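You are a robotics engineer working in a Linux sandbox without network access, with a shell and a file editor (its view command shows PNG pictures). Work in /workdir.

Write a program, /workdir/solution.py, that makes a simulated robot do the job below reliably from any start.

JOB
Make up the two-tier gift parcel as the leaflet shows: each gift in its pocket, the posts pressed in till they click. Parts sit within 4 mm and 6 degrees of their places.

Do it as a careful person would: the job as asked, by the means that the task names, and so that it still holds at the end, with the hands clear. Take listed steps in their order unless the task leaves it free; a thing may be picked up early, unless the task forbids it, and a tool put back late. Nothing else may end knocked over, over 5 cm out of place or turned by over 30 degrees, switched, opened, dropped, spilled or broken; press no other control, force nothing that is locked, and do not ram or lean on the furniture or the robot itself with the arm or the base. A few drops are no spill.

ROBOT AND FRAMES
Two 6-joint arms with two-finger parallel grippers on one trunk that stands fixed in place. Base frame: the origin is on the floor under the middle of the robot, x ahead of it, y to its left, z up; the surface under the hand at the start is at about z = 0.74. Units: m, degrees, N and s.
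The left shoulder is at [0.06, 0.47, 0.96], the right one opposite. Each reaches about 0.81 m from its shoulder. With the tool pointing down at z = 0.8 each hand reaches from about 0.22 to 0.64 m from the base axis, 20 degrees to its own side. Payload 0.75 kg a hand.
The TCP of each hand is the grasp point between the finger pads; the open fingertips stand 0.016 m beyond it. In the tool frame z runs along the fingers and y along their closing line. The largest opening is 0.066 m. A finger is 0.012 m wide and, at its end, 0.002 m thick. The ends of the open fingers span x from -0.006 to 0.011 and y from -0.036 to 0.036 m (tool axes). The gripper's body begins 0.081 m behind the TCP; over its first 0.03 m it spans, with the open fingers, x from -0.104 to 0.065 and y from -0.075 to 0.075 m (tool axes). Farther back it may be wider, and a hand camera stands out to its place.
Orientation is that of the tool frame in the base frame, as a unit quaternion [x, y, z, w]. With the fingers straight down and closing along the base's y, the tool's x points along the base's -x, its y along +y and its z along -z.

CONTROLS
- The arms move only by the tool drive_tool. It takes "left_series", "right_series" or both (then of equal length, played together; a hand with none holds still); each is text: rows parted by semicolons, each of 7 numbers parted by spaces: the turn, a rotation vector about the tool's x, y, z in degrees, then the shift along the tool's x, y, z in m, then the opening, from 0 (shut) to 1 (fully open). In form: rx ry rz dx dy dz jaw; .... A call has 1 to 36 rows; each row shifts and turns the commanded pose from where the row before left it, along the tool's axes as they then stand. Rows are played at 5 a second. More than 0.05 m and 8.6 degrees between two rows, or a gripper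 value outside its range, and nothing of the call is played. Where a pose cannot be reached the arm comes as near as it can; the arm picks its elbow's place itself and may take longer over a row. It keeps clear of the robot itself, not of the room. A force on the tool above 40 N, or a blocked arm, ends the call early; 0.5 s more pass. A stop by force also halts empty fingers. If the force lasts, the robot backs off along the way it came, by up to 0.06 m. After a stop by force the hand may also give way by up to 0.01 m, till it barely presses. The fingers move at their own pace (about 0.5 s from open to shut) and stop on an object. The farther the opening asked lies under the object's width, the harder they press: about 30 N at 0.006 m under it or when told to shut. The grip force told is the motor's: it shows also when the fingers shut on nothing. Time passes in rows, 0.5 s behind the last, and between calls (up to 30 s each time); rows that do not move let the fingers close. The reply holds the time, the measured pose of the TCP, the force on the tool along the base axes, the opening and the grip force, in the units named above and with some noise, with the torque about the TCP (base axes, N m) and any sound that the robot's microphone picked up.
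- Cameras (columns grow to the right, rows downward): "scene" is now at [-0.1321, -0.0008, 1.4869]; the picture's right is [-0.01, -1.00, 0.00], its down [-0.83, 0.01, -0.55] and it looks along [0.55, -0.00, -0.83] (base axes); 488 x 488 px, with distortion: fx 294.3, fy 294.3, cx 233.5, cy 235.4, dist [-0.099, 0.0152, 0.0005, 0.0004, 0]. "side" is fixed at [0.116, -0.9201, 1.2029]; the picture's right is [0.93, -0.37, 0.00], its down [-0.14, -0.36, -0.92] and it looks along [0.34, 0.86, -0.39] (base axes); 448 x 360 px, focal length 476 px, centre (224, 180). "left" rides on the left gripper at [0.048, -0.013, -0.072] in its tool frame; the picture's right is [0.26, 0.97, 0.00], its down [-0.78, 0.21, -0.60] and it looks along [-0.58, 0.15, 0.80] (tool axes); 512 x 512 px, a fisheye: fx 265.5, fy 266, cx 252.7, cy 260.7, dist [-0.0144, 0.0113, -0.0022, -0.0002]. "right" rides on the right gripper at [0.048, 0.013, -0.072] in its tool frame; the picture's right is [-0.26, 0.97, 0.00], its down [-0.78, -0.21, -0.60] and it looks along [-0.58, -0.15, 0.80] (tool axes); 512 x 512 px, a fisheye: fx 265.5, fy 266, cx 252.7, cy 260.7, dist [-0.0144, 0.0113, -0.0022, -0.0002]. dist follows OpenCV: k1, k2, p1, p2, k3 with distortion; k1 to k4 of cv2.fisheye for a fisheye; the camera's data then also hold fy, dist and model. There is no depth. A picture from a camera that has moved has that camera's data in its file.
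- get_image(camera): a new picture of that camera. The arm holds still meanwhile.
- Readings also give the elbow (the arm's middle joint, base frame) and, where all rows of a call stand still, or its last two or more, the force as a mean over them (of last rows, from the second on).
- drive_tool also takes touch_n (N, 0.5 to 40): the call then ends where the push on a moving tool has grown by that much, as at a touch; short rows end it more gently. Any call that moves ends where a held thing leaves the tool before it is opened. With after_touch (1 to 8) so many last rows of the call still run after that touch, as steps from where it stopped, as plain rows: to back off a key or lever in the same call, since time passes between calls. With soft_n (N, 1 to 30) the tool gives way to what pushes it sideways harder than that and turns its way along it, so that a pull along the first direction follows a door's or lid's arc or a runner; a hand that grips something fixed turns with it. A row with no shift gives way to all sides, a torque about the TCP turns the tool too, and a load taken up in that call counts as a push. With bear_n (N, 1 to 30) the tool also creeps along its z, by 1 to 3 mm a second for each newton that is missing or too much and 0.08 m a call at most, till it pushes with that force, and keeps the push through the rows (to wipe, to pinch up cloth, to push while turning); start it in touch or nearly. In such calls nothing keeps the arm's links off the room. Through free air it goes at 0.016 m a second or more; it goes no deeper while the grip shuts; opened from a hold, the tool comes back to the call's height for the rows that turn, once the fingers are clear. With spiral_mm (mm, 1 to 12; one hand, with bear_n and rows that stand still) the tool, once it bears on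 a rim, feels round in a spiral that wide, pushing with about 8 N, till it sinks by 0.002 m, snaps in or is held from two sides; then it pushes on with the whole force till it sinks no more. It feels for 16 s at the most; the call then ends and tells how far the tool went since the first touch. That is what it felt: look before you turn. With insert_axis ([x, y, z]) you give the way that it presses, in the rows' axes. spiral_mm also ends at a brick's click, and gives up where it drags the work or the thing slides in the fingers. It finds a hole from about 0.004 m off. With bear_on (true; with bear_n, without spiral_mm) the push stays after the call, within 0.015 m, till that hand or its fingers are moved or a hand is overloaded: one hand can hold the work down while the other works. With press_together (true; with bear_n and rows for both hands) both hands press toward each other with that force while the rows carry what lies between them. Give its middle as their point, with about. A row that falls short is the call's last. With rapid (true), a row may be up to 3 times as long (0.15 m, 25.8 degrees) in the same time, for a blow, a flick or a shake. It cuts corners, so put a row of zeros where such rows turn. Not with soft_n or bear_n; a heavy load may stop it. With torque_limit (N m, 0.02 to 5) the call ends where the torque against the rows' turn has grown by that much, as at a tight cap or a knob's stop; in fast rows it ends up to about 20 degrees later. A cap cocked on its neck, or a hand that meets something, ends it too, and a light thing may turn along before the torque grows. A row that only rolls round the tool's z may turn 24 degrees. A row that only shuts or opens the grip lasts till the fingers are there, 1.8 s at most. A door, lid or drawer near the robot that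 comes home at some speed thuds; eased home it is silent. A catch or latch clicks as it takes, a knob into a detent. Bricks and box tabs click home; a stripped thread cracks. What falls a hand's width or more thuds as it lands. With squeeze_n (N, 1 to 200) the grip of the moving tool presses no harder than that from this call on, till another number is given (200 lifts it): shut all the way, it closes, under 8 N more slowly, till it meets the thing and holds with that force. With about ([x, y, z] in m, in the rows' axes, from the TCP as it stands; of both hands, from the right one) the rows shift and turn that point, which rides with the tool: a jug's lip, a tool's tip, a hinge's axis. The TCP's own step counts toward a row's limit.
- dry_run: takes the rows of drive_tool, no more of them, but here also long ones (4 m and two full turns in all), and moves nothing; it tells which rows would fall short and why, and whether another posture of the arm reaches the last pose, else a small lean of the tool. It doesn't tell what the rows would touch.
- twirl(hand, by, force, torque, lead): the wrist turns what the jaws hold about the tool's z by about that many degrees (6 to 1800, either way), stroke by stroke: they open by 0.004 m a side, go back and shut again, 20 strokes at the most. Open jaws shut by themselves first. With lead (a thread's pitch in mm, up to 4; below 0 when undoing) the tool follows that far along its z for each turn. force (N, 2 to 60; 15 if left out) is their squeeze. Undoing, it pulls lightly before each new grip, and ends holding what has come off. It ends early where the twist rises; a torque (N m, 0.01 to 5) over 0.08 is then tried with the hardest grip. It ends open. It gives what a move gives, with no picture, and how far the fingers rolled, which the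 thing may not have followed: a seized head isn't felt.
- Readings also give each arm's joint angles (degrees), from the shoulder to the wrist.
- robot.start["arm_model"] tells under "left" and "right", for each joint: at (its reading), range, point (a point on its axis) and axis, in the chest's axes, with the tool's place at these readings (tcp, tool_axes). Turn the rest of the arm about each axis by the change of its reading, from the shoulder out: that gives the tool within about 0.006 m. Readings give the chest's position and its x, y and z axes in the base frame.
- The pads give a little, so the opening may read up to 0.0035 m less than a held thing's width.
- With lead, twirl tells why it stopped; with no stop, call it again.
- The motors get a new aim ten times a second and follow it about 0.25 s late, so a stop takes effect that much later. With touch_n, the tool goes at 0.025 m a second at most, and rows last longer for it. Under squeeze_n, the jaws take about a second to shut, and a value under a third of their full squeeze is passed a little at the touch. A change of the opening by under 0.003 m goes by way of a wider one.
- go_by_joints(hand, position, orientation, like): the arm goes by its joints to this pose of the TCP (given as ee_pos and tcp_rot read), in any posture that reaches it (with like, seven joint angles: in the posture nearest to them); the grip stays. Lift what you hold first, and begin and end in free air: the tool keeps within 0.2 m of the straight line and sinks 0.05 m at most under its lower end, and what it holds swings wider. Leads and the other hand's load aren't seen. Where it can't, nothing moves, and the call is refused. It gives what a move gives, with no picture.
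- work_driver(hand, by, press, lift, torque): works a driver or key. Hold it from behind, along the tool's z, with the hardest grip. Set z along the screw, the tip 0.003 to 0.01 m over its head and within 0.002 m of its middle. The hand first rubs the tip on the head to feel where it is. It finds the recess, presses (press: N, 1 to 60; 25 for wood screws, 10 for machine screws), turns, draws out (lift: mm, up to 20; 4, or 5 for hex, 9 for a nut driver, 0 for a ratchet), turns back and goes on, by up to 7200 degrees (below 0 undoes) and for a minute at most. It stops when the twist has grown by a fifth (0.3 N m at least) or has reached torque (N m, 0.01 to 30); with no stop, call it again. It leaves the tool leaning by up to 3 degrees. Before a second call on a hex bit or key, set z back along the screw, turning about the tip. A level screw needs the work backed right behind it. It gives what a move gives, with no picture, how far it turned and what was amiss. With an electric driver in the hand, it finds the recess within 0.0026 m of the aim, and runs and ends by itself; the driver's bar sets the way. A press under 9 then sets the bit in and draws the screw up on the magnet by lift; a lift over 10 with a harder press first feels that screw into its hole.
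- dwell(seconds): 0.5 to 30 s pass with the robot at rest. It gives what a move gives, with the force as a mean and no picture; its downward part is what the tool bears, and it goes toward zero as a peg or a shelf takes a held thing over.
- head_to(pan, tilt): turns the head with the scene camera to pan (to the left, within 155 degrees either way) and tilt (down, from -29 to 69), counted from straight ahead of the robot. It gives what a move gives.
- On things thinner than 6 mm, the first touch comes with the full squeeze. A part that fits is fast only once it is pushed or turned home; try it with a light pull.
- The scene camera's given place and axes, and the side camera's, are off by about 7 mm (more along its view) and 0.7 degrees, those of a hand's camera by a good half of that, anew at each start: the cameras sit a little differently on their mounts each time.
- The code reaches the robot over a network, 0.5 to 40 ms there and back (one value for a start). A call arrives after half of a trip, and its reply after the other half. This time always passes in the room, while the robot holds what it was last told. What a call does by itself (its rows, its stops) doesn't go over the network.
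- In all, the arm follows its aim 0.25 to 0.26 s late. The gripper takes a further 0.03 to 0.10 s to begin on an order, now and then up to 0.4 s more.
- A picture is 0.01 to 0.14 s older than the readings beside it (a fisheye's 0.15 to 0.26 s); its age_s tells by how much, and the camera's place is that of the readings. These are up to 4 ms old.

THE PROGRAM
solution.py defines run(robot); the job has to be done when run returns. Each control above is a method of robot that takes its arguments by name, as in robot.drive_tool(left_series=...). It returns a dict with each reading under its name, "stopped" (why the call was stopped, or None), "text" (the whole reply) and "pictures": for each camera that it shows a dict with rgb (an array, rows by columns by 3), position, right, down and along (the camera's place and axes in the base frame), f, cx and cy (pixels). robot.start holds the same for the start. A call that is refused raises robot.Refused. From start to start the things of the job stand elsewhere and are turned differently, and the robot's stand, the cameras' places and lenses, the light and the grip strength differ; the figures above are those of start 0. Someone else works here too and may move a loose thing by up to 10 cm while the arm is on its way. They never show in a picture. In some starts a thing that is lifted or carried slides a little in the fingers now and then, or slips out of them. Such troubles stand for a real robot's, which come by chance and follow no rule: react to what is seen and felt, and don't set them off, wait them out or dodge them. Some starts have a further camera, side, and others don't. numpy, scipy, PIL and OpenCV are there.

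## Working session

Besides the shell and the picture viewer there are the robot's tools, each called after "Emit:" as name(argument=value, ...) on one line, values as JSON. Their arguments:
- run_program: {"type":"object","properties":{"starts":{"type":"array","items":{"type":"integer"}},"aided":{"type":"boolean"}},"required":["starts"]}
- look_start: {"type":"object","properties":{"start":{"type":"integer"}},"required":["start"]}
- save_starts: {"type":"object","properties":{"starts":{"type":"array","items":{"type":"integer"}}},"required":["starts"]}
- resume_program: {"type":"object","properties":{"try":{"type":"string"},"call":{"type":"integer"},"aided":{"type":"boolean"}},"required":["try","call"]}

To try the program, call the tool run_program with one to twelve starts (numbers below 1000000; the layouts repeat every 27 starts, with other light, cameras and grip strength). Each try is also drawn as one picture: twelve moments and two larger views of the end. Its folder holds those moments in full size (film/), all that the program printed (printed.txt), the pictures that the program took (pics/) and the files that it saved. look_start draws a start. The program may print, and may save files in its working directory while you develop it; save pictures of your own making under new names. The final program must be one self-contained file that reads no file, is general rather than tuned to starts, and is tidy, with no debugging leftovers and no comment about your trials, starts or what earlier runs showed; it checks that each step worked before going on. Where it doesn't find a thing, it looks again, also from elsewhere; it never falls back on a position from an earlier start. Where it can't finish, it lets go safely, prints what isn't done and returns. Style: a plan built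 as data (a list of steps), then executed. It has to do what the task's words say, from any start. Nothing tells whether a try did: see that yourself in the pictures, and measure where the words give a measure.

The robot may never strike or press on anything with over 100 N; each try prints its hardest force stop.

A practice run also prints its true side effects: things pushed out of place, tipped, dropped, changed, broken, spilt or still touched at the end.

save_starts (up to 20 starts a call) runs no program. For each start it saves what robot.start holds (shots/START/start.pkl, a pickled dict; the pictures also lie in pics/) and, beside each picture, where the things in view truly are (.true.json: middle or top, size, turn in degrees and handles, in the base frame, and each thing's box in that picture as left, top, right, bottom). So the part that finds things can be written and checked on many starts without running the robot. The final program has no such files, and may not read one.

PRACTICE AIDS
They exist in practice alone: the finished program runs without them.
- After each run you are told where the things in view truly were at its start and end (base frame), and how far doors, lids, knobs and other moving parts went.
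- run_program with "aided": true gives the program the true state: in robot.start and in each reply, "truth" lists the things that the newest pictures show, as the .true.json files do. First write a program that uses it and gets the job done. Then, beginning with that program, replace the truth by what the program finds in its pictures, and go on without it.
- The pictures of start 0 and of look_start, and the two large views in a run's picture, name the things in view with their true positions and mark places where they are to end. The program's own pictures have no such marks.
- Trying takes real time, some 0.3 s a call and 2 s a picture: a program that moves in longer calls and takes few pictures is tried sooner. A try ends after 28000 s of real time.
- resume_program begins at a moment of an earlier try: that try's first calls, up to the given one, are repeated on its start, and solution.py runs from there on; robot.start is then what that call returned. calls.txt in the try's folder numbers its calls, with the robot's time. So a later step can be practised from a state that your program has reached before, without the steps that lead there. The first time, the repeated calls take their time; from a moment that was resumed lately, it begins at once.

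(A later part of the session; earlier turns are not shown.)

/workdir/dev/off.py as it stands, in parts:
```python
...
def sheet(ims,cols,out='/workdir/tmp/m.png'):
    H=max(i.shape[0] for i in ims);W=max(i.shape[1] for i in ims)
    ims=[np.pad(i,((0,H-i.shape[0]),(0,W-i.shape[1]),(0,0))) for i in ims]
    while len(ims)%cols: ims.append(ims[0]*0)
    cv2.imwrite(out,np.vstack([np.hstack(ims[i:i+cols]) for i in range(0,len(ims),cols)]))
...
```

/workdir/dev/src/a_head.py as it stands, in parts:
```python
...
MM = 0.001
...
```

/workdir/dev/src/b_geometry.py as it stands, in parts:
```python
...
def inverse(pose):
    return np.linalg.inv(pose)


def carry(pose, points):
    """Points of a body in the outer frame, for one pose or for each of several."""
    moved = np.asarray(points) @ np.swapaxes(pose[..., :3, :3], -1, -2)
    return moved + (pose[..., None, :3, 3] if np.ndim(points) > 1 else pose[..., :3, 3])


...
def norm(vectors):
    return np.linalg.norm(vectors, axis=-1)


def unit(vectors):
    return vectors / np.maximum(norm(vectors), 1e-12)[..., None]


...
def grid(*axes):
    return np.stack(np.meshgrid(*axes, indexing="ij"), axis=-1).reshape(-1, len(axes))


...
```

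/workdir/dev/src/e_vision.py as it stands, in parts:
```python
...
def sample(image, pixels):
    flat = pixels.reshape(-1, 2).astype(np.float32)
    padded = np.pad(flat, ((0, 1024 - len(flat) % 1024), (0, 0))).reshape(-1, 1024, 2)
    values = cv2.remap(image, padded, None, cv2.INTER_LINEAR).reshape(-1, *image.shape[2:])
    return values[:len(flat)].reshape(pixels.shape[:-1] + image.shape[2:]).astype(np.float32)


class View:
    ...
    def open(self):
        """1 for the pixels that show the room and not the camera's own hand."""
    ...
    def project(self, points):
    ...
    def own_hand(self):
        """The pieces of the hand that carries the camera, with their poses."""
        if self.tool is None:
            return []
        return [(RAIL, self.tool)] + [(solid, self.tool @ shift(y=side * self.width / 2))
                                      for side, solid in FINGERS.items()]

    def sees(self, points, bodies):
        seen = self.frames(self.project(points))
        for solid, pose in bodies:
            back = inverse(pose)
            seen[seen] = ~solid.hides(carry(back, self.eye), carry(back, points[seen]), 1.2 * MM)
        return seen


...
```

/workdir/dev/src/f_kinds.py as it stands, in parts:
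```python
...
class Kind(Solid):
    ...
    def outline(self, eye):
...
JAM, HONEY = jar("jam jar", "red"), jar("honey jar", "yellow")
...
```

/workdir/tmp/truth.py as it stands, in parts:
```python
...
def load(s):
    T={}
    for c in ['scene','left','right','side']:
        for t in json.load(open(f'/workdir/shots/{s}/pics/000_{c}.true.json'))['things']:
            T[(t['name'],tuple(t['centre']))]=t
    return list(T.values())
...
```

```bash
cd /workdir/dev; cat src/f_kinds.py calib.py x1.py x2.py h.py
```

```text
# ---------------------------------------------------------------- the kinds of parts

# Ranges of hue, saturation and value, each with how much it counts.
PAINTS = {
    "green": [((60, 141), (0.25, 0.56), (0.15, 1.1), 1), ((60, 128), (0.25, 0.8), (0.12, 1.1), 1)],
    "brown": [((11, 23), (0.27, 0.8), (0.1, 0.7), 1), ((11, 28), (0.57, 0.82), (0.1, 0.42), 1)],
    "purple": [((-108, -38), (0.2, 0.7), (0.12, 1.1), 1), ((-108, 0), (0.2, 0.6), (0.12, 0.5), 0.8)],
    "blue": [((-155, -122), (0.2, 0.9), (0.15, 1.1), 1)],
    "pink": [((-40, -6), (0.15, 0.55), (0.35, 1.1), 1), ((-40, 10), (0.25, 0.54), (0.35, 1.1), 0.75)],
    "orange": [((19, 32), (0.62, 1.1), (0.42, 1.1), 1), ((19, 36), (0.5, 1.1), (0.92, 1.1), 0.9)],
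    "red": [((-8, 9), (0.55, 1.1), (0.15, 1.1), 1), ((-6, 3), (0.3, 1.1), (0.55, 1.1), 0.8)],
    "yellow": [((34, 62), (0.66, 1.1), (0.25, 1.1), 1), ((39, 62), (0.38, 1.1), (0.8, 1.1), 1)],
    "cream": [((0, 70), (-0.1, 0.3), (0.4, 1.1), 1)],
    "gold": [((36, 65), (0.25, 0.72), (0.4, 1.1), 1)],
    "wine": [((-8, 17), (0.42, 0.9), (0.15, 0.9), 1)],
    "bamboo": [((32, 46), (0.5, 0.72), (0.25, 1.1), 1), ((38, 52), (0.42, 0.72), (0.5, 1.1), 1)],
    "cane": [((26, 40), (0.47, 0.68), (0.35, 1.1), 1), ((28, 50), (0.36, 0.68), (0.7, 1.1), 0.7)],
    "wood": [((22, 62), (0.12, 0.56), (0.2, 1.1), 1)],
    "paper": [((-190, 190), (-0.1, 0.13), (0.5, 1.1), 1)],
}


def likeness(rgb, paint):
    """From 0 to 1, how much colours look like a paint."""
    hsv = cv2.cvtColor(np.float32(rgb).reshape(1, -1, 3) / 255, cv2.COLOR_RGB2HSV)[0] if rgb.size else np.zeros((0, 3))
    channels, best = ((hsv[:, 0] + 180) % 360 - 180, hsv[:, 1], hsv[:, 2]), 0
    for *ranges, worth in PAINTS[paint]:
        for values, (low, high), softness in zip(channels, ranges, (5, 0.08, 0.08)):
            worth = np.minimum(worth, np.minimum(values - low, high - values) / softness + 0.5)
        best = np.maximum(best, worth)
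    return best.reshape(rgb.shape[:-1])


class Kind(Solid):
    """A kind of part: painted convex pieces, and the ways in which it can rest."""

    def __init__(self, name, painted, rests, turns, bands=(), seal=0.0):
        super().__init__(*(piece for _, piece in painted))
        self.name, self.paints, self.rests = name, np.array([paint for paint, _ in painted]), rests
        self.turns = turns          # in how many turns about z it looks the same; 0 if it is round
        self.bands = bands          # rings (radius, z, way) where the first paint gives way to another
        self.seal = seal * MM       # z of the gold seal that marks the top
        self.size = np.ptp(self.corners, axis=0)
        self.foot = -self.corners[:, 2].min()
        outward = unit(self.one_side + self.other_side)
        buried = np.any([(carry_planes(planes, self.points + 0.5 * MM * outward) < 0).all(1)
                         for planes in self.planes], axis=0)
        skin = np.random.default_rng(0).permutation(np.flatnonzero(~buried))[:90]
        self.skin, self.skin_normals = (self.points - 2.5 * MM * outward)[skin], outward[skin]
        self.skin_paints = self.paints[self.piece[skin]]

    def outline(self, eye):
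        edges = [super().outline(eye)]
        for radius, z, way in self.bands:
            points = (ring(radius, 32) + [0, 0, z]) * MM
            points = points[(unit(eye - points) * ring(1, 32)).sum(1) > 0.3]
            outward = np.tile([0, 0, way], (len(points), 1))
            edges.append((points, unit(np.cross(points, outward)), outward, np.zeros(len(points), int)))
        return [np.concatenate(column) for column in zip(*edges)]

    def contrast(self, view, profiles, pieces):
        trust = np.zeros((len(profiles), profiles.shape[1] - 4))
        for paint in set(self.paints[pieces]):
            chosen = self.paints[pieces] == paint
            like = np.pad(cv2.blur(likeness(profiles[chosen], paint), (5, 1)), ((0, 0), (4, 4)), "edge")
            trust[chosen] = 0.08 + 0.92 * like[:, :-12] * (1 - 0.7 * like[:, 12:])
        return norm(across(profiles)), trust

    def resting(self, rest, place):
        """The pose of a rest with the lowest point at the given place."""
        return shift(*place) @ shift(z=-carry(rest, self.corners)[:, 2].min()) @ rest


def carry_planes(planes, points):
    return points @ planes[:, :3].T + planes[:, 3]


UPRIGHT, ON_FACE, ON_SIDE = np.eye(4), turn("x", 90), turn("y", 90)


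def carton(name, paint, width, depth, height):
    box = block(*np.outer([width, depth, height], [-0.5, 0.5]))
    square = width == depth
    return Kind(name, [(paint, box)], [UPRIGHT, ON_FACE] + [ON_SIDE] * (not square), 4 if square else 2, seal=height / 2)


def jar(name, paint):
    shoulder = np.vstack([drum(21.7, 1, 11, 32), drum(19, 15, 17, 32)[32:]])
    return Kind(name, [(paint, drum(19.9, 17, 28, 32)), (paint, shoulder), ("cream", drum(21.9, -20, 1, 32)),
                       (paint, drum(21.5, -27.5, -20, 32))], [UPRIGHT, ON_FACE, turn("x", 180)], 0,
                bands=((21.9, 1, -1), (21.9, -20, 1)))


def hoop():
    """The pieces of the arch on both sides of its grip, which is at the origin."""
    angles = np.radians(np.linspace(0, 78, 9))
    spine = np.r_[[[112, 0, -96.5]], np.c_[112 * np.cos(angles), 0 * angles, 50 * np.sin(angles) - 50]] * MM
    slopes = np.r_[0, np.degrees(np.arctan2(112 * np.sin(angles), 50 * np.cos(angles)))]
    rings = carry(shift(*spine.T) @ turn("y", -slopes), ring(4.3, 12) * MM)
    return [("cane", np.vstack(pair) * [side, 1, 1]) for side in (-1, 1) for pair in zip(rings, rings[1:])]


TEA = carton("tea carton", "green", 56, 34, 76)
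COFFEE = carton("coffee carton", "brown", 56, 34, 76)
DATES = carton("date carton", "purple", 56, 34, 76)
JAM, HONEY = jar("jam jar", "red"), jar("honey jar", "yellow")
BLUE, PINK, ORANGE = (carton(paint + " sweet carton", paint, 28, 28, 54) for paint in ("blue", "pink", "orange"))
POST = Kind("post", [("bamboo", drum(6.5, -40.5, 40.5)), ("bamboo", drum(3.5, 40.5, 65)),
                     ("bamboo", drum(4, -55.5, -40.5))], [UPRIGHT, ON_FACE], 0)
SIGN = Kind("sign", [("wine", block((-35, 35), (-1.5, 1.5), (-23, 23)))], [UPRIGHT, ON_FACE], 2)
ARCH = Kind("arch", [("gold", carry(ON_SIDE, drum(7.5, -24, 24)))] + hoop(), [UPRIGHT, ON_FACE], 2)


# ---------------------------------------------------------------- finding parts

def paint_map(view, paint):
    if paint not in view.maps:
        view.maps[paint] = np.uint8(likeness(view.rgb, paint) * 255)
    return view.maps[paint]


def best_views(views, kind, pose, count, bodies=()):
    """The views that show most of a part, and show it largest."""
    points = carry(pose, kind.skin[:20])
    worth = [view.sees(points, [*bodies, *view.own_hand()]).mean() / norm(view.eye - pose[:3, 3]) for view in views]
    return [views[index] for index in np.argsort(worth)[::-1][:count] if worth[index] > 0.3 * max(worth)]


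def filling(kind, poses, views, bodies=()):
    """For each pose, the share of the part's skin that the views show in the right paint."""
    points, normals = carry(poses, kind.skin), kind.skin_normals @ np.swapaxes(poses[..., :3, :3], -1, -2)
    shown, total = 0, 1.0
    for view in views:
        pixels = view.project(points)
        weights = np.clip((unit(view.eye - points) * normals).sum(-1) + 0.6, 0, 1) * sample(view.open, pixels)
        if bodies:
            weights = weights * view.sees(points, bodies)
        for paint in set(kind.paints):
            chosen = kind.skin_paints == paint
            shown = shown + (sample(paint_map(view, paint), pixels[..., chosen, :]) * weights[..., chosen]).sum(-1) / 255
        total = total + weights.sum(-1)
    return shown / total


def votes_for(kind, rest, ground, views):
    """For each place on the ground, how well the views agree that the part's paint is above it."""
    middle = kind.resting(rest, (0, 0, 0))[2, 3]
    span = 0.3 * np.ptp(carry(rest, kind.pieces[0] if kind is ARCH else kind.corners)[:, 2])
    points = ground + grid([0], [0], [middle - span, middle, middle + span])[:, None]
    shown, total = 0, 3.0
    for view in views:
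        pixels = view.project(points)
        weights = sample(view.open, pixels) / np.maximum(norm(points - view.eye), 0.25) ** 2
        shown = shown + sample(paint_map(view, kind.paints[0]), pixels) / 255 * weights
        total = total + weights
    return (shown / total).mean(0)


def turn_seal_up(kind, pose, views, bodies):
    """Turns the pose end over end if the gold seal shows at its foot, or is missing at its top."""
    evidence = 0.0
    for view, end in itertools.product(views, (1, -1)):
        points = carry(pose, ring(4 * MM, 8) + [0, 0, end * kind.seal])
        sight = view.eye - points.mean(0)
        facing = end * unit(sight) @ pose[:3, 2]
        if facing > 0.2 and view.sees(points, [*bodies, *view.own_hand()]).all():
            gold = likeness(sample(view.rgb, view.project(points)), "gold").mean()
            evidence += end * np.clip(4 * gold - 1, -1, 1) * facing / norm(sight)
    return pose if evidence >= 0 else pose @ turn("y", 180)


def refine(kind, pose, views, bodies, reaches=(7, 5, 3, 2, 2)):
    """Fits a part from a rough pose; gives how sure the find is, and the pose."""
    found = fit(kind, pose, views, spread(8, 8, 4, 8, 8, 15), reaches, bodies)
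    return found.quality * filling(kind, found.pose, views, bodies), found.pose


def examine(kind, place, views, bodies, rests):
    """The best pose for a part that rests about the given place."""
    bodies = [(solid, pose) for solid, pose in bodies if norm(pose[:2, 3] - place[:2]) < 0.22]
    views = best_views(views, kind, kind.resting(rests[0], place), 6, bodies)
    x, y, yaw = grid(np.arange(-8, 9, 4) * MM, np.arange(-8, 9, 4) * MM, np.arange(0, 360, 15)).T
    guesses = []
    for rest in rests:
        chosen = yaw < (360 / (kind.turns or 360) if rest is UPRIGHT else 180 if kind.seal else 360)
        poses = shift(*place) @ shift(x[chosen], y[chosen]) @ turn("z", yaw[chosen]) @ kind.resting(rest, (0, 0, 0))
        scores = filling(kind, poses, views) * np.ones(len(poses))
        guesses.append((scores.max(), poses[scores.argmax()]))
    floor = max(0.3, max(guesses, key=first)[0] - 0.2)
    sureness, pose = max([refine(kind, pose, views, bodies) for score, pose in guesses if score > floor],
                         key=first, default=(0, None))
    return sureness, pose


# ---------------------------------------------------------------- trays and calibration

BLIND_HEIGHT = 0.93         # nothing on the near half of the table stands as high as this
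PARKED = {"left": np.array([5.0, -20, 105, 0, 90, 0]), "right": np.array([-5.0, -20, 105, 0, 90, 0])}
HAND_BODY = np.vstack([RAIL.points, Solid(block((-108, -38), (-25, 25), (-135, -85)),
                                          block((25, 68), (-34, 34), (-105, -58)),
                                          drum(45, -240, -105, 12), pitch=8 * MM).points])


def green_vote(view, points, bodies):
    """1 where the view shows green, -1 where it shows something else, 0 where it shows nothing."""
    return (2 * greenness(sample(view.rgb, view.project(points))) - 1) * view.sees(points, view.own_hand() + bodies)


def spot_tray(view, shape, height, bodies):
    """The level pose at which a tray best explains the green in a view."""
    pitch = 3 * MM
    xs, ys = np.arange(0.1, 0.85, pitch), np.arange(-0.8, 0.45, pitch)
    votes = green_vote(view, grid(xs, ys, [height]), bodies).reshape(len(xs), len(ys)).astype(np.float32)
    points, signs = shape.pattern(np.array([0, 0, 9.0]), pitch / 2)
    half, best = int(norm(points).max() / pitch) + 1, (-np.inf, None)
    for yaw in range(0, 360, 4):
        cells = np.round(carry(turn("z", yaw), points)[:, :2] / pitch).astype(int) + half
        template = np.zeros((2 * half + 1,) * 2, np.float32)
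        template[tuple(cells.T)] = signs
        _, score, _, (j, i) = cv2.minMaxLoc(cv2.filter2D(votes, -1, template, borderType=cv2.BORDER_CONSTANT))
        best = max(best, (score / abs(template).sum(), shift(xs[i], ys[j], height) @ turn("z", yaw)), key=first)
    fits = [fit(shape, best[1] @ turn("z", flip), [view], spread(8, 8, 5, 0.7, 0.7, 4), (3, 2, 2)) for flip in (0, 180)]
    return max(fits, key=lambda found: found.matched)


def first(pair):
    return pair[0]


def sight_tray(view, shape, pose):
    """Fits a tray in a view whose camera may point some degrees off."""
    points, signs = shape.pattern(carry(inverse(pose), view.eye), 6 * MM)
    seen = view.sees(carry(pose, points), view.own_hand())
    green = cv2.GaussianBlur(2 * greenness(view.rgb.astype(np.float32)) - 1, (0, 0), 3)
    swing = grid(np.arange(-10.5, 10.6, 1.5), np.arange(-10.5, 10.6, 1.5), (-4, 0, 4)).T
    poses = view.pose @ turn("x", swing[0]) @ turn("y", swing[1]) @ turn("z", swing[2]) @ inverse(view.pose) @ pose
    scores = sample(green, view.project(carry(poses, points[seen]))) @ signs[seen]
    return fit(shape, poses[scores.argmax()], [view], spread(30, 30, 30, 8, 8, 8), (8, 6, 4, 2, 2))


def viewpoints(arm, target, distances, tilts=(0, 15, 30, 45, 60), sways=(-25, 0, 25), rolls=(-60, -30, 0, 30, 60)):
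    """Reachable poses in which the fingers point at the target."""
    distance, tilt, sway, roll = grid(distances, tilts, sways, rolls).T
    poses = (shift(*target) @ turn("z", heading(target - arm.shoulder)) @ turn("y", 180 - tilt)
             @ turn("x", sway) @ turn("z", roll) @ shift(z=-distance))
    return poses[arm.reaches(poses)]


def varied(joints, count):
    """A few of the postures, as unlike each other as can be."""
    scaled = joints / (joints.std(0) + 3)
    chosen = [norm(scaled - scaled.mean(0)).argmin()]
    while len(chosen) < min(count, len(joints)):
        chosen.append(norm(scaled[:, None] - scaled[chosen]).min(1).argmax())
    return joints[chosen]


def calibrate_mount(arm, views):
    """Finds the camera's place on the hand from the edges of the fingertips."""
    steady = copy.copy(views[0])
    steady.rgb = np.mean([view.rgb for view in views], axis=0).astype(np.float32)
    steady.pose = arm.told_mount
    tips = FingerTips(np.mean([view.width for view in views]))
    fits = [fit(tips, shift(*start), [steady], spread(8, 8, 12, 0.5, 0.5, 0.5), (14, 9, 5, 3, 2), hand_hides=False)
            for start in grid((-6, 0, 6), (-6, 0, 6), (-8, 0, 8)) * MM]
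    found = max(fits, key=lambda each: each.matched)
    arm.mount = inverse(found.pose) @ arm.told_mount
    return found


def calibrate_arms(arms, sightings, poses):
    """Finds the arms' errors, and where the trays stand, from sightings (arm, view, tray, fit)."""
    trays, data = list(poses), []
    for arm, view, tray, found in sightings:
        scatter = inverse(found.information) + np.diag(spread(0.3, 0.3, 0.3, 0.06, 0.06, 0.06) ** 2)
        data.append((arms.index(arm), view.joints, trays.index(tray), arm.mount @ inverse(view.pose) @ found.pose,
                     np.linalg.cholesky(inverse(scatter)).T))
    which, joints, where, seen, weights = map(np.array, zip(*data))

    def adopt(values):
        for arm, (base, offsets, flange) in zip(arms, values[:36].reshape(2, 3, 6)):
            arm.base = arm.told_base @ twist(base * spread(4, 3, 1.5, 0.25, 0.4, 0))
            arm.offsets = offsets * [0.5, 0.5, 0.5, 2.5, 2.5, 2.5]
            arm.flange = twist(flange * spread(1, 1, 1, 0.15, 0.15, 0))
        return np.array([poses[tray] @ twist(change * spread(20, 20, 0.5 if tray is LARGE_TRAY else 3, 0, 0, 3))
                         for tray, change in zip(trays, values[36:].reshape(-1, 6))])

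    def misfit(values):
        true = adopt(values)[where]
        found = np.array([arm.forward(joints) for arm in arms])[which, np.arange(len(which))] @ seen
        errors = np.c_[found[:, :3, 3] - true[:, :3, 3], untwist(found @ inverse(true))[:, 3:]]
        return np.r_[(weights @ errors[..., None]).ravel(), values]

    values = least_squares(misfit, np.zeros(36 + 6 * len(trays))).x
    result = least_squares(misfit, values, loss="soft_l1", f_scale=2.0)
    return dict(zip(trays, adopt(result.x))), result


def swing(arm, joints):
    n=int(abs(joints-arm.joints).max()/7)+2
    path=np.linspace(arm.joints,joints,n+1)[1:]
    P=arm.forward(path); lift=np.clip(BLIND_HEIGHT-0.005-P[:,2,3],0,1)
    return arm.follow(arm.solve(shift(z=lift)@P),rests=2)

def startup(robot,LOG):
    link=Link(robot); arms=[Arm(link,s) for s in SHOULDERS]
    for a in arms: a.anchor(); swing(a,PARKED[a.side])
    link.call('head_to',pan=0,tilt=48)
    r=robot.get_image(camera='scene'); scene=View(r['pictures']['scene']); LOG['scene']=scene; LOG['truth']=r.get('truth')
    poses={}
    for sh,h in((LARGE_TRAY,TABLE+LARGE_TRAY.foot),(SMALL_TRAY,TABLE+0.008+SMALL_TRAY.foot)):
        f=spot_tray(scene,sh,h,[(k.solid,p) for k,p in poses.items()]); poses[sh]=level(f.pose); poses[sh][2,3]=h; print('spot',f.pose[:3,3],heading(f.pose[:3,0]),f.matched,f.expected)
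    S=[]
    for a,jobs in((arms[1],((SMALL_TRAY,4),(LARGE_TRAY,6))),(arms[0],((LARGE_TRAY,8),))):
        V=[]
        for sh,n in jobs:
            P=viewpoints(a,poses[sh][:3,3],(0.18,0.23,0.28,0.33))
            P=P[(P[:,2,3]>BLIND_HEIGHT)&(carry(P,HAND_BODY)[...,2].min(1)>BLIND_HEIGHT)&(carry(P,HAND_BODY)[...,0].max(1)<0.68)]
            for q in varied(a.solve(P),n):
                swing(a,q); v=View(link.picture(a.side),a); V.append(v)
                f=sight_tray(v,sh,poses[sh]); print(a.side,len(P),q,f.matched,f.expected)
                if f.quality>0.5: S.append((a,v,sh,f))
        f=calibrate_mount(a,V); print('mount',untwist(f.pose)*[1000,1000,1000,57,57,57],f.matched,f.expected)
        LOG[a.side]=V
        if a is arms[1]: swing(a,PARKED[a.side])
    poses,res=calibrate_arms(arms,S,poses)
    print('cal',res.x,'rms',np.sqrt((res.fun**2).mean()),'sd',np.sqrt(np.diag(inverse(res.jac.T@res.jac))))
    for p in poses.values(): print(p[:3,3]*1000,heading(p[:3,0]))
    print([(t['centre'],t['yaw']) for t in LOG['truth'] or [] if 'tray' in t['name']])
    for a in arms:
        for v in LOG[a.side]: v.attach(a)
    LOG['trays']=list(poses.values()); LOG['cal']=[(a.offsets,a.mount,a.told_mount,a.base,a.flange) for a in arms]
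    return link,arms,poses

def dump(LOG):
    import pickle
    c=lambda x:[c(y) for y in x] if isinstance(x,list) else dict(x.__dict__,isview=1) if isinstance(x,View) else x
    pickle.dump({k:c(v) for k,v in LOG.items()},open('log.pkl','wb'))

def run(robot):
    import sys,time
    sys.stdout=open('out.txt','w',buffering=1)
    np.set_printoptions(precision=2,suppress=True,linewidth=200)
    LOG={}
    link,arms,poses=startup(robot,LOG)
    for a,T in((arms[0],[(.33,0.0),(.6,0.0),(.66,.25),(.48,.22),(.3,.22),(.3,.48),(.5,.48),(.68,.48)]),(arms[1],[(.5,-.45),(.55,-.33),(.5,-.2),(.58,-.05),(.33,-.05)])):
        LOG['s'+a.side]=[]
        for x,y in T:
            t=np.array([x,y,.76]); r=norm((t-a.shoulder)[:2])
            P=viewpoints(a,t,(0.23,),tilts=np.arange(np.clip((r-.3)*70,-10,30),60,5),sways=(0,),rolls=(0,))
            swing(a,a.solve(P[0])); LOG['s'+a.side].append(View(link.picture(a.side),a))
        swing(a,PARKED[a.side])
    dump(LOG); print(link.reply['t'],time.process_time())

import pickle,sys,time,os
def _names(): return {id(v):k for k,v in globals().items() if isinstance(v,(type,Solid,TrayShape)) and getattr(v,'__module__',None)==__name__ or k in('UPRIGHT','ON_FACE','ON_SIDE')}
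def save_state(obj,name):
    N=_names()
    class P(pickle.Pickler):
        def persistent_id(s,o): return 'LINK' if isinstance(o,Link) else N.get(id(o))
    P(open(name,'wb')).dump(obj)
def load_state(name,link=None):
    class U(pickle.Unpickler):
        def persistent_load(s,k): return link if k=='LINK' else globals()[k]
    return U(open(name,'rb')).load()
def quiet():
    sys.stdout=open('out.txt','w',buffering=1); np.set_printoptions(precision=2,suppress=True,linewidth=200)
def six(T): return untwist(T)*[1000,1000,1000,57.3,57.3,57.3]
```

```bash
cd /workdir/dev; cat off.py u11.py y.py x4.py; cat ../tmp/truth.py; ls; ls ../runs
```

```text
import sys,pickle,time,glob
sys.path.insert(0,'/workdir')
import importlib,os
exec(open(os.environ.get('SOL','/workdir/solution.py')).read())
np.set_printoptions(precision=2,suppress=True,linewidth=220)
def mkview(d):
    v=View.__new__(View); v.__dict__.update(d); v.maps={}; return v
def load(run):
    L=pickle.load(open(f'/workdir/runs/{run}/log.pkl','rb'))
    c=lambda x:[c(y) for y in x] if isinstance(x,list) else mkview(x) if isinstance(x,dict) and 'isview' in x else x
    L={k:c(v) for k,v in L.items()}
    if run[:3]=='013':
        for h in SHOULDERS:
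            for v,f in zip(L[h]+L['s'+h],sorted(glob.glob(f'/workdir/runs/{run}/pics/*_{h}.png'))[1:]):
                v.rgb=np.round(cv2.GaussianBlur(cv2.imread(f)[...,::-1].astype(np.float32)**GAMMA,(0,0),.6)**(1/GAMMA)).astype(np.uint8)
    return L
def mkarms(L):
    A=[]
    for s,c in zip(SHOULDERS,L['cal']):
        a=Arm.__new__(Arm); a.side=s; a.shoulder=SHOULDERS[s]; a.offsets,a.mount,a.told_mount=c[:3]; a.told_base=shift(*a.shoulder); a.base=c[3] if len(c)>3 else a.told_base; a.flange=c[4] if len(c)>3 else np.eye(4); A.append(a)
    return A
def draw(v,items,sc=2,box=None,gain=1):
    im=cv2.resize(np.clip(v.rgb[...,::-1]*float(gain),0,255).astype(np.uint8),None,fx=sc,fy=sc,interpolation=cv2.INTER_CUBIC)
    for it in items:
        sh,T=it[:2]; col=it[2] if len(it)>2 else (255,0,255)
        P=sh if isinstance(sh,np.ndarray) else sh.outline(carry(inverse(T),v.eye))[0]
        for u in v.project(carry(T,P)):
            cv2.circle(im,tuple(int(x) for x in np.round(((u+.5)*sc-.5)*16)),14,col,-1,cv2.LINE_AA,4)
    if box is not None: im=im[int(box[1]*sc):int(box[3]*sc),int(box[0]*sc):int(box[2]*sc)]
    return im
def sheet(ims,cols,out='/workdir/tmp/m.png'):
    H=max(i.shape[0] for i in ims);W=max(i.shape[1] for i in ims)
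    ims=[np.pad(i,((0,H-i.shape[0]),(0,W-i.shape[1]),(0,0))) for i in ims]
    while len(ims)%cols: ims.append(ims[0]*0)
    cv2.imwrite(out,np.vstack([np.hstack(ims[i:i+cols]) for i in range(0,len(ims),cols)]))
def rect(v,T,xr,zr,sc=4,step=10,plane='xz'):
    xs=np.arange(xr[0],xr[1],1/sc); zs=np.arange(zr[1],zr[0],-1/sc)
    P=(grid(zs,xs,[0.])[:,[1,2,0] if plane=='xz' else [1,0,2]])*MM
    im=sample(v.rgb,v.project(carry(T,P))).reshape(len(zs),len(xs),3)[...,::-1].astype(np.uint8).copy(); o=im.copy()
    for x in range(-(-xr[0]//step)*step,xr[1],step):
        cv2.line(o,(int((x-xr[0])*sc),0),(int((x-xr[0])*sc),9999),(255,0,0),1)
        if x%(2*step)==0: cv2.putText(im,str(x),(int((x-xr[0])*sc)-8,12),0,.4,(0,0,0),1)
    for z in range(-(-zr[0]//step)*step,zr[1],step):
        cv2.line(o,(0,int((zr[1]-z)*sc)),(9999,int((zr[1]-z)*sc)),(255,0,0),1); cv2.putText(im,str(z),(0,int((zr[1]-z)*sc)+4),0,.4,(0,0,0),1)
    return cv2.addWeighted(im,.75,o,.25,0)
def tpose(t): return shift(*t['centre'])@turn('z',t['yaw'])
from off import *
ims=[]
for r in sys.argv[1:] or sorted(glob.glob('/workdir/runs/c??')):
    L=load(r[-3:]); V=L['left']+L['sleft']+L['right']+L['sright']; t0=time.time()
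    B=[(LARGE_TRAY.solid,L['trays'][0]),(SMALL_TRAY.solid,L['trays'][1])]
    G=grid(np.arange(.2,.85,.006),np.arange(-.65,.7,.006),[.744])
    for sh,T in zip((LARGE_TRAY,SMALL_TRAY),L['trays']): G=G[~sh.insert.holds(carry(inverse(T),G),15)]
    print(r); F=[]
    for kind,n in((DATES,1),(TEA,1),(BLUE,2),(JAM,2),(HONEY,2),(PINK,2),(ORANGE,1),(COFFEE,1),(SIGN,1),(POST,4),(ARCH,1)):
        rests=kind.rests[:1] if kind in(SIGN,POST,ARCH) else kind.rests
        vo=np.max([votes_for(kind,q,G,V) for q in rests[:2]],0); C=[]
        for b,T in B[2:]: vo[norm(G[:,:2]-T[:2,3])<.022]=0
        for k in range(n+2):
            p=G[vo.argmax()]; m=vo.max(); vo[norm(G-p)<.035]=0
            C.append((*examine(kind,p,V,B,rests),m))
        C.sort(key=lambda c:-c[0]); o=''
        for s,T,m in C[:n]:
            if T is None: o+=' MISSING'; continue
            if kind.seal: T=turn_seal_up(kind,T,V,B)
            B.append((kind,T)); F.append((kind.name,T)); t=min(L['truth'],key=lambda t:norm(T[:2,3]-t['centre'][:2])); e=(T[:3,3]-t['centre'])*1000
            o+=' | %.2f v%.2f'%(s,m)+(' %s %s tilt %.0f/%d'%(t['name'][-9:],e.round(),lean(T),t['tilt']) if kind is not POST else ' z%.1f t%.1f'%(T[2,3]*1000,lean(T)))
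        print('  %-7s'%kind.name[:6],o,' rest',' '.join('%.2f/%.2f'%(c[0],c[2]) for c in C[n:]))
    print(time.time()-t0); pickle.dump(F,open('/workdir/runs/'+r[-3:]+'/found.pkl','wb'))
sheet([draw(v,B[2:],2,(0,0,480,300)) for v in L['sleft'][2:4]+L['sleft'][6:7]+L['sright'][1:2]],2)

def say(a,tag): print(tag,'pos',(a.pose[:3,3]*1000).round(1),'err %.0f'%(norm((a.aim-a.told_pose)[:3,3])*1000),'F',a.force,'w',a.width,'lead',a.lead.round(1),a.reply['stopped'] or '',*[l for l in a.reply['text'].split('\n') if 'ound' in l or 'eard' in l or 'click' in l or 'reach' in l])
def bump(a,d,rests=1,n=1,**o): return a.play([a.told_joints(shift(*np.array(d)*(k+1)/n)@a.aim) for k in range(n)],rests,**o)
def tpose(t): return shift(*t['centre'])@turn('z',t['yaw'])
def watch(arm,target,dist,elev,azs):
    # tool poses whose camera sees the target in the clear part of its picture
    az,el,roll=grid(azs,elev,(0,-20,20,-40,40)).T
    cam=shift(*target)@turn('z',az)@turn('y',90+el)@turn('z',90+roll)@shift(z=-dist)@turn('x',-25)
    P=cam@inverse(arm.mount); return P[arm.reaches(P)]
def drop(a,P,h=.02,over=.002):
    # P: tool pose at the moment of entry
    q=a.solve(P); k=np.degrees(1/norm((P[:3,3]-a.shoulder)[:2])); e=np.eye(6)[1]*k
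    a.follow(np.r_[np.linspace(a.solve(shift(z=h)@P),q-e*.004,5),np.linspace(q-e*.004,q+e*over,4)[1:]],1)
def run(robot):
    quiet(); link=Link(robot); D=[]
    arms=[Arm(link,s) for s in SHOULDERS]
    for a in arms: a.anchor(); swing(a,PARKED[a.side])
    ia=1; a=arms[1]
    def log(tag): D.append(np.r_[ia,ip,tag,a.joints,a.told_joints(a.aim),a.force,a.reply[a.side+'_wrist_torque'],np.array(a.reply['right_joint angles'])[[0,1,3,4,5,6]]])
    def direct(c):
        P=a.told_base@chain(c); link.call('go_by_joints',hand=a.side,position=list(P[:3,3]),orientation=list(Rotation.from_matrix(P[:3,:3]).as_quat()),like=list(np.insert(c,2,0))); a.aim=P
    for ip,(r,t,s) in enumerate(((.62,22,-10),)*2):
        P=shift(*a.shoulder)@turn('z',(-65,65)[ia])@shift(r,0,-.02)@turn('y',180-t)@turn('x',s)@turn('z',20)
        swing(a,a.solve(P)); c=a.joints+a.leads(a.joints).mean(0); print(link.reply['t'],time.time())
        for j,st in((1,.15),(4,.12),(2,.12),(0,.05)):
            for sg in [1]*20 if j==1 else [1]*10+[-1]*14+[1]*3:
                c=c+sg*st*np.eye(6)[j]
                if ip==0: direct(c)
                else: a.play([c+np.eye(6)[5]*k for k in(1,-1,1,0)],1)
                log(j)
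        print(link.reply['text'],time.time())
    np.save('d.npy',D)
import json,glob
def load(s):
    T={}
    for c in ['scene','left','right','side']:
        for t in json.load(open(f'/workdir/shots/{s}/pics/000_{c}.true.json'))['things']:
            T[(t['name'],tuple(t['centre']))]=t
    return list(T.values())
if __name__=='__main__':
  names=set()
  for s in range(27):
    T=load(s)
    o=[]
    for t in T:
        names.add((t['name'],tuple(t['size'])))
        n=t['name']
        if 'tray' in n or 'arch' in n: o.append(f"{n.split()[0][0].upper()}({t['centre'][0]:.2f},{t['centre'][1]:.2f},{t['centre'][2]:.3f} y{t['yaw']:.0f} t{t['tilt']})")
    g=[t for t in T if 'carton' in t['name'] or 'jar' in t['name']]
    o2=[f"{t['name'].replace('small ','').split()[0]}:{t['tilt']}" for t in g if t['tilt']>1]
    print(s,' '.join(o),len(g),'x %.2f-%.2f y %.2f-%.2f'%(min(t['centre'][0] for t in g),max(t['centre'][0] for t in g),min(t['centre'][1] for t in g),max(t['centre'][1] for t in g)),' '.join(o2))
  for n in sorted(names): print(n)
calib.py
e1.py
e2.py
e3.py
e4.py
e5.py
e6.py
fits.pkl
fits2.pkl
h.py
mont.py
off.py
plot.py
src
t1.py
t10.py
t2.py
t3.py
t4.py
t5.py
t6.py
t7.py
t8.py
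t9.py
tfit.py
u1.py
u10.py
u11.py
u2.py
u3.py
u4.py
u5.py
u6.py
u7.py
u8.py
u9.py
v1.py
v2.py
v3.py
v4.py
v5.py
v6.py
vlib.py
x1.py
x2.py
x3.py
x4.py
xlib.py
y.py
003_start1
004_start0
005_start10
006_start10
007_start21
007_start4
007_start9
008_start21
009_start21
010_start10
011_start48
012_start48
013_start27
013_start29
013_start39
013_start40
013_start46
013_start50
013_start52
013_start53
014_start10
014_start27
015_start27
016_start27
017_start10
018_start10
019_start10
020_start10
021_start10
022_start10
023_start10
023_start48
024_start48
025_start10
026_start48
027_start48
028_start48
c27
c29
c39
c40
c46
c50
c52
c53
```

View /workdir/start0/pics/000_scene.png

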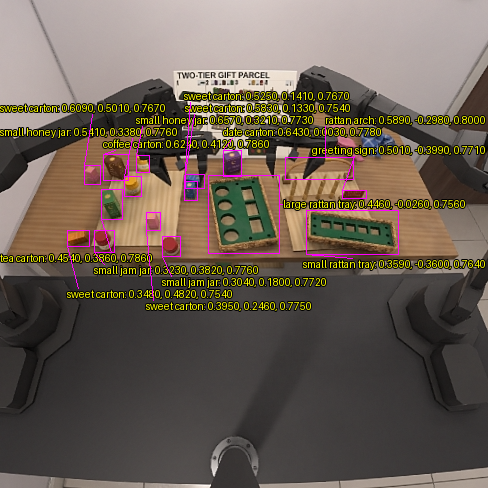

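View /workdir/start0/pics/000_side.png

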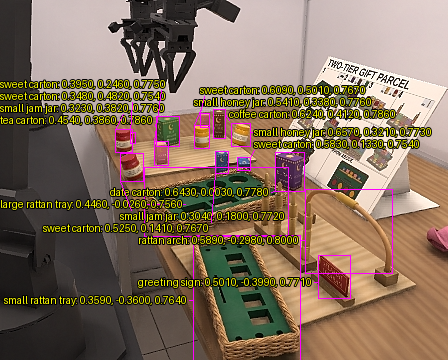

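```bash
cd /workdir/tmp; cat > r1.py <<'E'
from truth import *
import numpy as np
for s in range(27):
    T=load(s); o=[]
    a=[t for t in T if 'arch' in t['name']][0]; L=[t for t in T if 'large' in t['name']][0]
    for t in T:
        if 'carton' in t['name'] or 'jar' in t['name']:
            c=t['centre']; d=[np.hypot(c[0]-.06,c[1]-y) for y in(.47,-.47)]
            if d[0]>.66 or t['tilt']>25: o.append(f"{t['name'].replace('small ','').split()[0]}({c[0]:.2f},{c[1]:.2f} t{t['tilt']} y{t['yaw']:.0f}) {d[0]:.3f}/{d[1]:.2f}")
    print(s,'arch %.2f %.2f'%tuple(a['centre'][:2]),'L %.2f %.2f %4.0f'%(*L['centre'][:2],L['yaw']),' | '.join(o))
E
python3 r1.py
```

```text
0 arch 0.59 -0.30 L 0.45 -0.03 -170 date(0.64,0.00 t0 y113) 0.747/0.75 | sweet(0.58,0.13 t90 y-103) 0.622/0.80 | sweet(0.35,0.48 t90 y101) 0.288/0.99
1 arch 0.60 -0.40 L 0.42 -0.10   89 date(0.63,0.01 t0 y-21) 0.734/0.75 | honey(0.69,0.20 t0 y-95) 0.686/0.92 | sweet(0.66,0.08 t0 y-13) 0.716/0.81
2 arch 0.60 -0.40 L 0.49 -0.11 -161 honey(0.57,0.39 t90 y7) 0.513/1.00 | honey(0.60,0.09 t0 y-88) 0.664/0.78 | sweet(0.68,0.06 t50 y-123) 0.738/0.81
3 arch 0.60 -0.25 L 0.48 0.06   83 sweet(0.63,0.05 t0 y-54) 0.707/0.77
4 arch 0.55 -0.35 L 0.43 -0.05  -89 honey(0.60,-0.07 t0 y-47) 0.764/0.67 | sweet(0.51,0.43 t90 y169) 0.447/1.00
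5 arch 0.61 -0.30 L 0.52 0.02  -95 sweet(0.76,0.41 t0 y-154) 0.697/1.12
6 arch 0.56 -0.35 L 0.48 -0.07    4 
7 arch 0.60 -0.30 L 0.52 -0.02 -170 
8 arch 0.59 -0.40 L 0.48 -0.10  -90 jam(0.70,0.16 t0 y92) 0.709/0.89 | sweet(0.62,0.02 t0 y176) 0.720/0.74
9 arch 0.60 -0.40 L 0.48 -0.10  -90 tea(0.70,0.20 t0 y165) 0.695/0.93 | jam(0.60,0.08 t0 y-29) 0.668/0.78 | honey(0.62,-0.01 t0 y-106) 0.740/0.73 | sweet(0.67,0.38 t90 y56) 0.615/1.04
10 arch 0.55 -0.30 L 0.44 0.01  -91 tea(0.72,0.34 t0 y-40) 0.675/1.04 | sweet(0.59,-0.06 t0 y-87) 0.751/0.67
11 arch 0.60 -0.30 L 0.49 -0.00  -10 date(0.70,0.42 t90 y91) 0.646/1.10 | jam(0.70,0.29 t0 y-124) 0.665/0.99
12 arch 0.65 -0.25 L 0.55 0.09  170 date(0.69,0.25 t0 y-177) 0.661/0.96 | sweet(0.72,0.42 t0 y-131) 0.667/1.11
13 arch 0.60 -0.29 L 0.46 0.03  169 coffee(0.71,0.35 t90 y-117) 0.660/1.05 | sweet(0.49,0.49 t90 y2) 0.427/1.05
14 arch 0.59 -0.30 L 0.48 0.01  -90 tea(0.70,0.27 t0 y-89) 0.674/0.98 | sweet(0.63,0.14 t0 y-113) 0.662/0.83
15 arch 0.60 -0.40 L 0.49 -0.11  -88 sweet(0.68,0.17 t0 y99) 0.692/0.89
16 arch 0.55 -0.35 L 0.41 -0.01 -176 honey(0.59,-0.04 t0 y166) 0.731/0.68 | sweet(0.63,0.39 t90 y-65) 0.580/1.03
17 arch 0.60 -0.30 L 0.47 0.01   26 honey(0.78,0.39 t0 y169) 0.724/1.12
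18 arch 0.55 -0.35 L 0.42 -0.05  -92 sweet(0.63,0.16 t90 y-54) 0.649/0.85
19 arch 0.60 -0.30 L 0.49 0.00  -94 honey(0.77,0.39 t0 y9) 0.713/1.11 | sweet(0.65,0.09 t0 y-48) 0.699/0.81
20 arch 0.55 -0.40 L 0.44 -0.10  -94 tea(0.59,0.02 t0 y-2) 0.692/0.72 | coffee(0.75,0.24 t0 y31) 0.725/0.99
21 arch 0.60 -0.30 L 0.48 0.01  -92 tea(0.63,0.12 t0 y171) 0.672/0.82
22 arch 0.55 -0.25 L 0.43 0.06  -90 tea(0.45,0.55 t90 y-168) 0.396/1.09
23 arch 0.60 -0.35 L 0.51 -0.00    1 coffee(0.32,0.06 t90 y1) 0.482/0.59 | jam(0.76,0.32 t0 y-20) 0.712/1.05 | sweet(0.77,0.39 t0 y-40) 0.713/1.11
24 arch 0.60 -0.40 L 0.48 -0.10  -90 coffee(0.62,0.01 t0 y60) 0.720/0.74 | honey(0.70,0.25 t0 y-169) 0.676/0.96 | sweet(0.68,0.17 t0 y-100) 0.686/0.89
25 arch 0.55 -0.40 L 0.42 -0.10   15 sweet(0.64,0.12 t90 y178) 0.677/0.83
26 arch 0.55 -0.40 L 0.48 -0.09  -96 tea(0.65,0.31 t90 y-71) 0.614/0.98 | sweet(0.49,0.37 t90 y176) 0.440/0.94
```

```bash
cd /workdir/dev; cat > w1.py <<'E'
from off import *
ims=[]
for r in sys.argv[1:]:
    L=load(r); V=L['left']+L['sleft']+L['right']+L['sright']
    xs=np.arange(.95,.1,-.002); ys=np.arange(.7,-.7,-.002)
    G=grid(xs,ys,[.748]); C=[]
    for v in V:
        p=v.project(G); c=sample(v.rgb,p); c[(sample(v.open,p)<1)|(norm(G-v.eye)>.5)]=np.nan; C.append(c)
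    import warnings; warnings.simplefilter('ignore')
    M=np.nan_to_num(np.nanmedian(C,0)).reshape(len(xs),len(ys),3)
    S=sample(L['scene'].rgb,L['scene'].project(G)).reshape(len(xs),len(ys),3)
    ims+=[np.uint8(M)[...,::-1],np.uint8(S)[...,::-1]]
sheet(ims,2)
E
python3 w1.py c27 c29 c39
```

```text
(no output)
```

View /workdir/tmp/m.png

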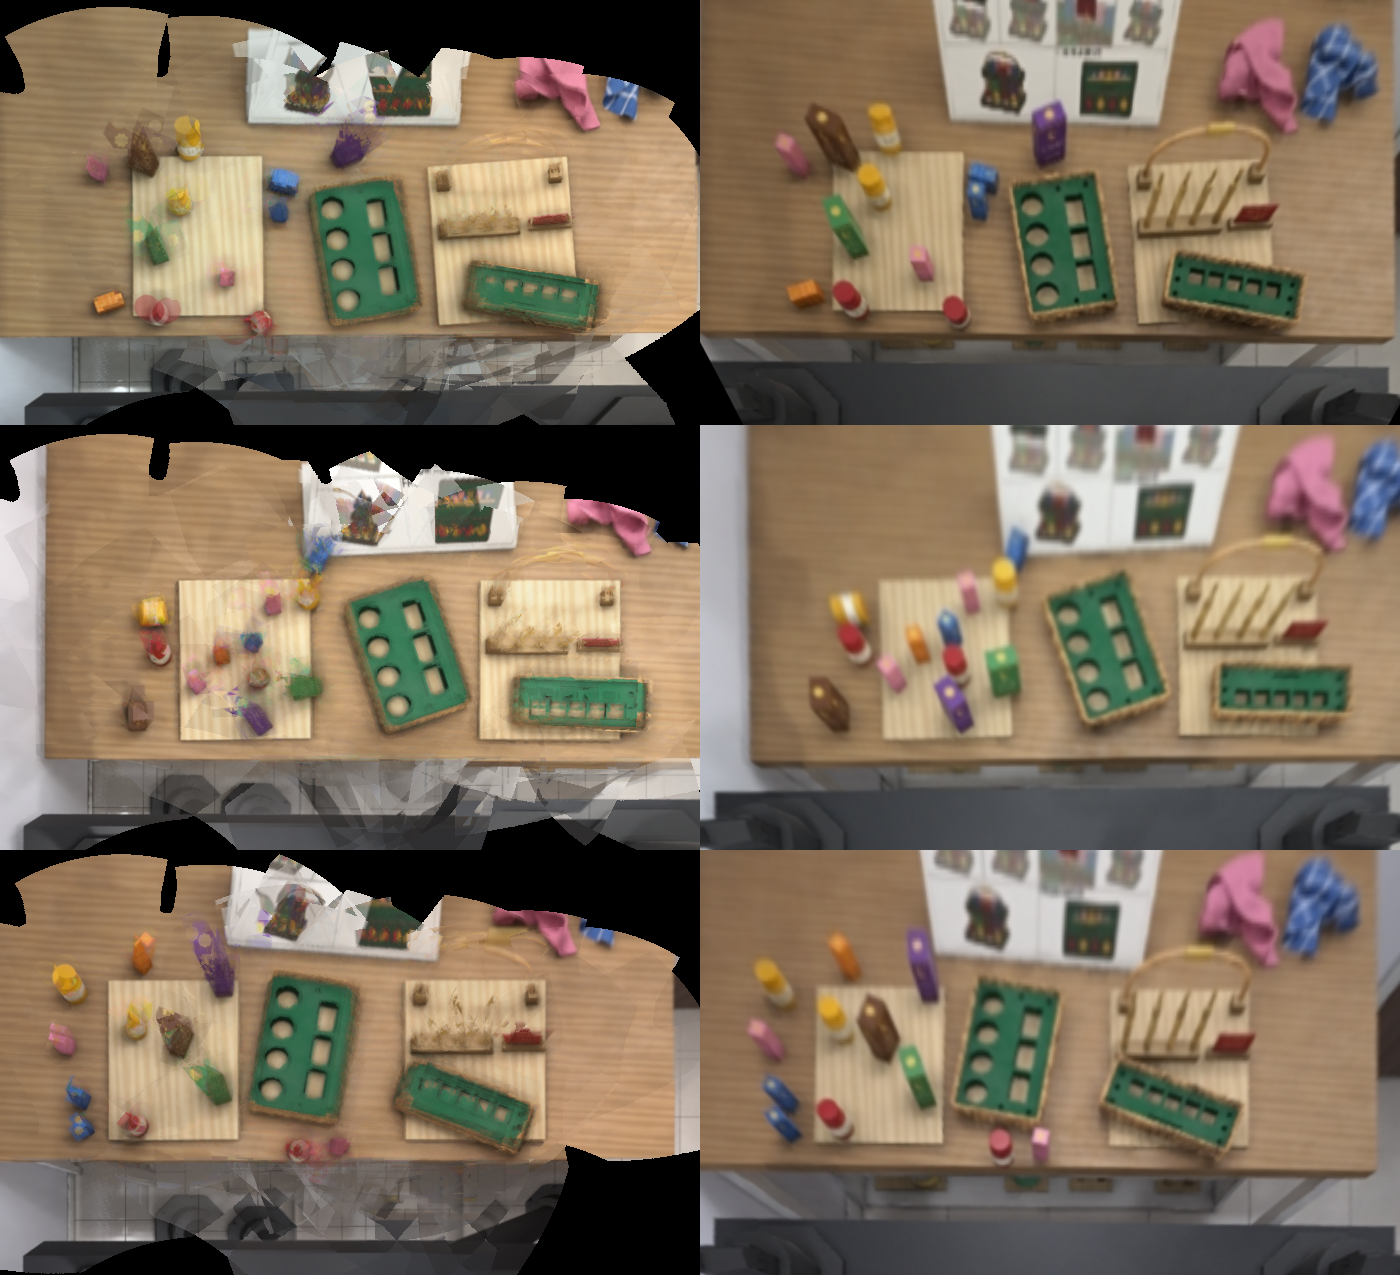

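```bash
cd /workdir/dev; cat > w2.py <<'E'
from off import *
ims=[]
for r in ('c27','c29','c39','c40','c46','c50'):
    L=load(r); V=L['left']+L['sleft']; F=pickle.load(open(f'/workdir/runs/{r}/found.pkl','rb'))
    C=[]
    for n,T in F:
        if 'jar' in n:
            for v in V:
                e=carry(inverse(T),v.eye); el=np.degrees(np.arcsin(unit(e)[2]))
                if v.sees(carry(T,JAM.skin),v.own_hand()).all() and abs(el)<40: C.append((norm(e),el,v,T))
    for d,el,v,T in sorted(C,key=first)[:2]:
        z=unit(v.eye-T[:3,3]); x=unit(np.cross(T[:3,2],z)); y=np.cross(z,x); sc=3.5
        P=T[:3,3]+(grid(np.arange(45,-45,-1/sc),np.arange(-35,35,1/sc))@np.array([y,x]))*MM
        im=np.uint8(sample(v.rgb,v.project(P)).reshape(315,245,3)[...,::-1]).copy()
        for p in carry(T,JAM.outline(carry(inverse(T),v.eye))[0]):
            s=p-v.eye; q=v.eye+s*(-d/(s@z))-T[:3,3]; cv2.circle(im,(int((q@x/MM+35)*sc),int((45-q@y/MM)*sc)),1,(255,0,0),-1)
        cv2.putText(im,'%.2f %.0f'%(d,el),(2,12),0,.4,(0,0,0)); ims.append(im)
sheet(ims,6)
E
python3 w2.py
```

```text
Traceback (most recent call last):
  File "/workdir/dev/w2.py", line 4, in <module>
    L=load(r); V=L['left']+L['sleft']; F=pickle.load(open(f'/workdir/runs/{r}/found.pkl','rb'))
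                                                     ~~~~^^^^^^^^^^^^^^^^^^^^^^^^^^^^^^^^^^^^^
FileNotFoundError: [Errno 2] No such file or directory: '/workdir/runs/c27/found.pkl'
```

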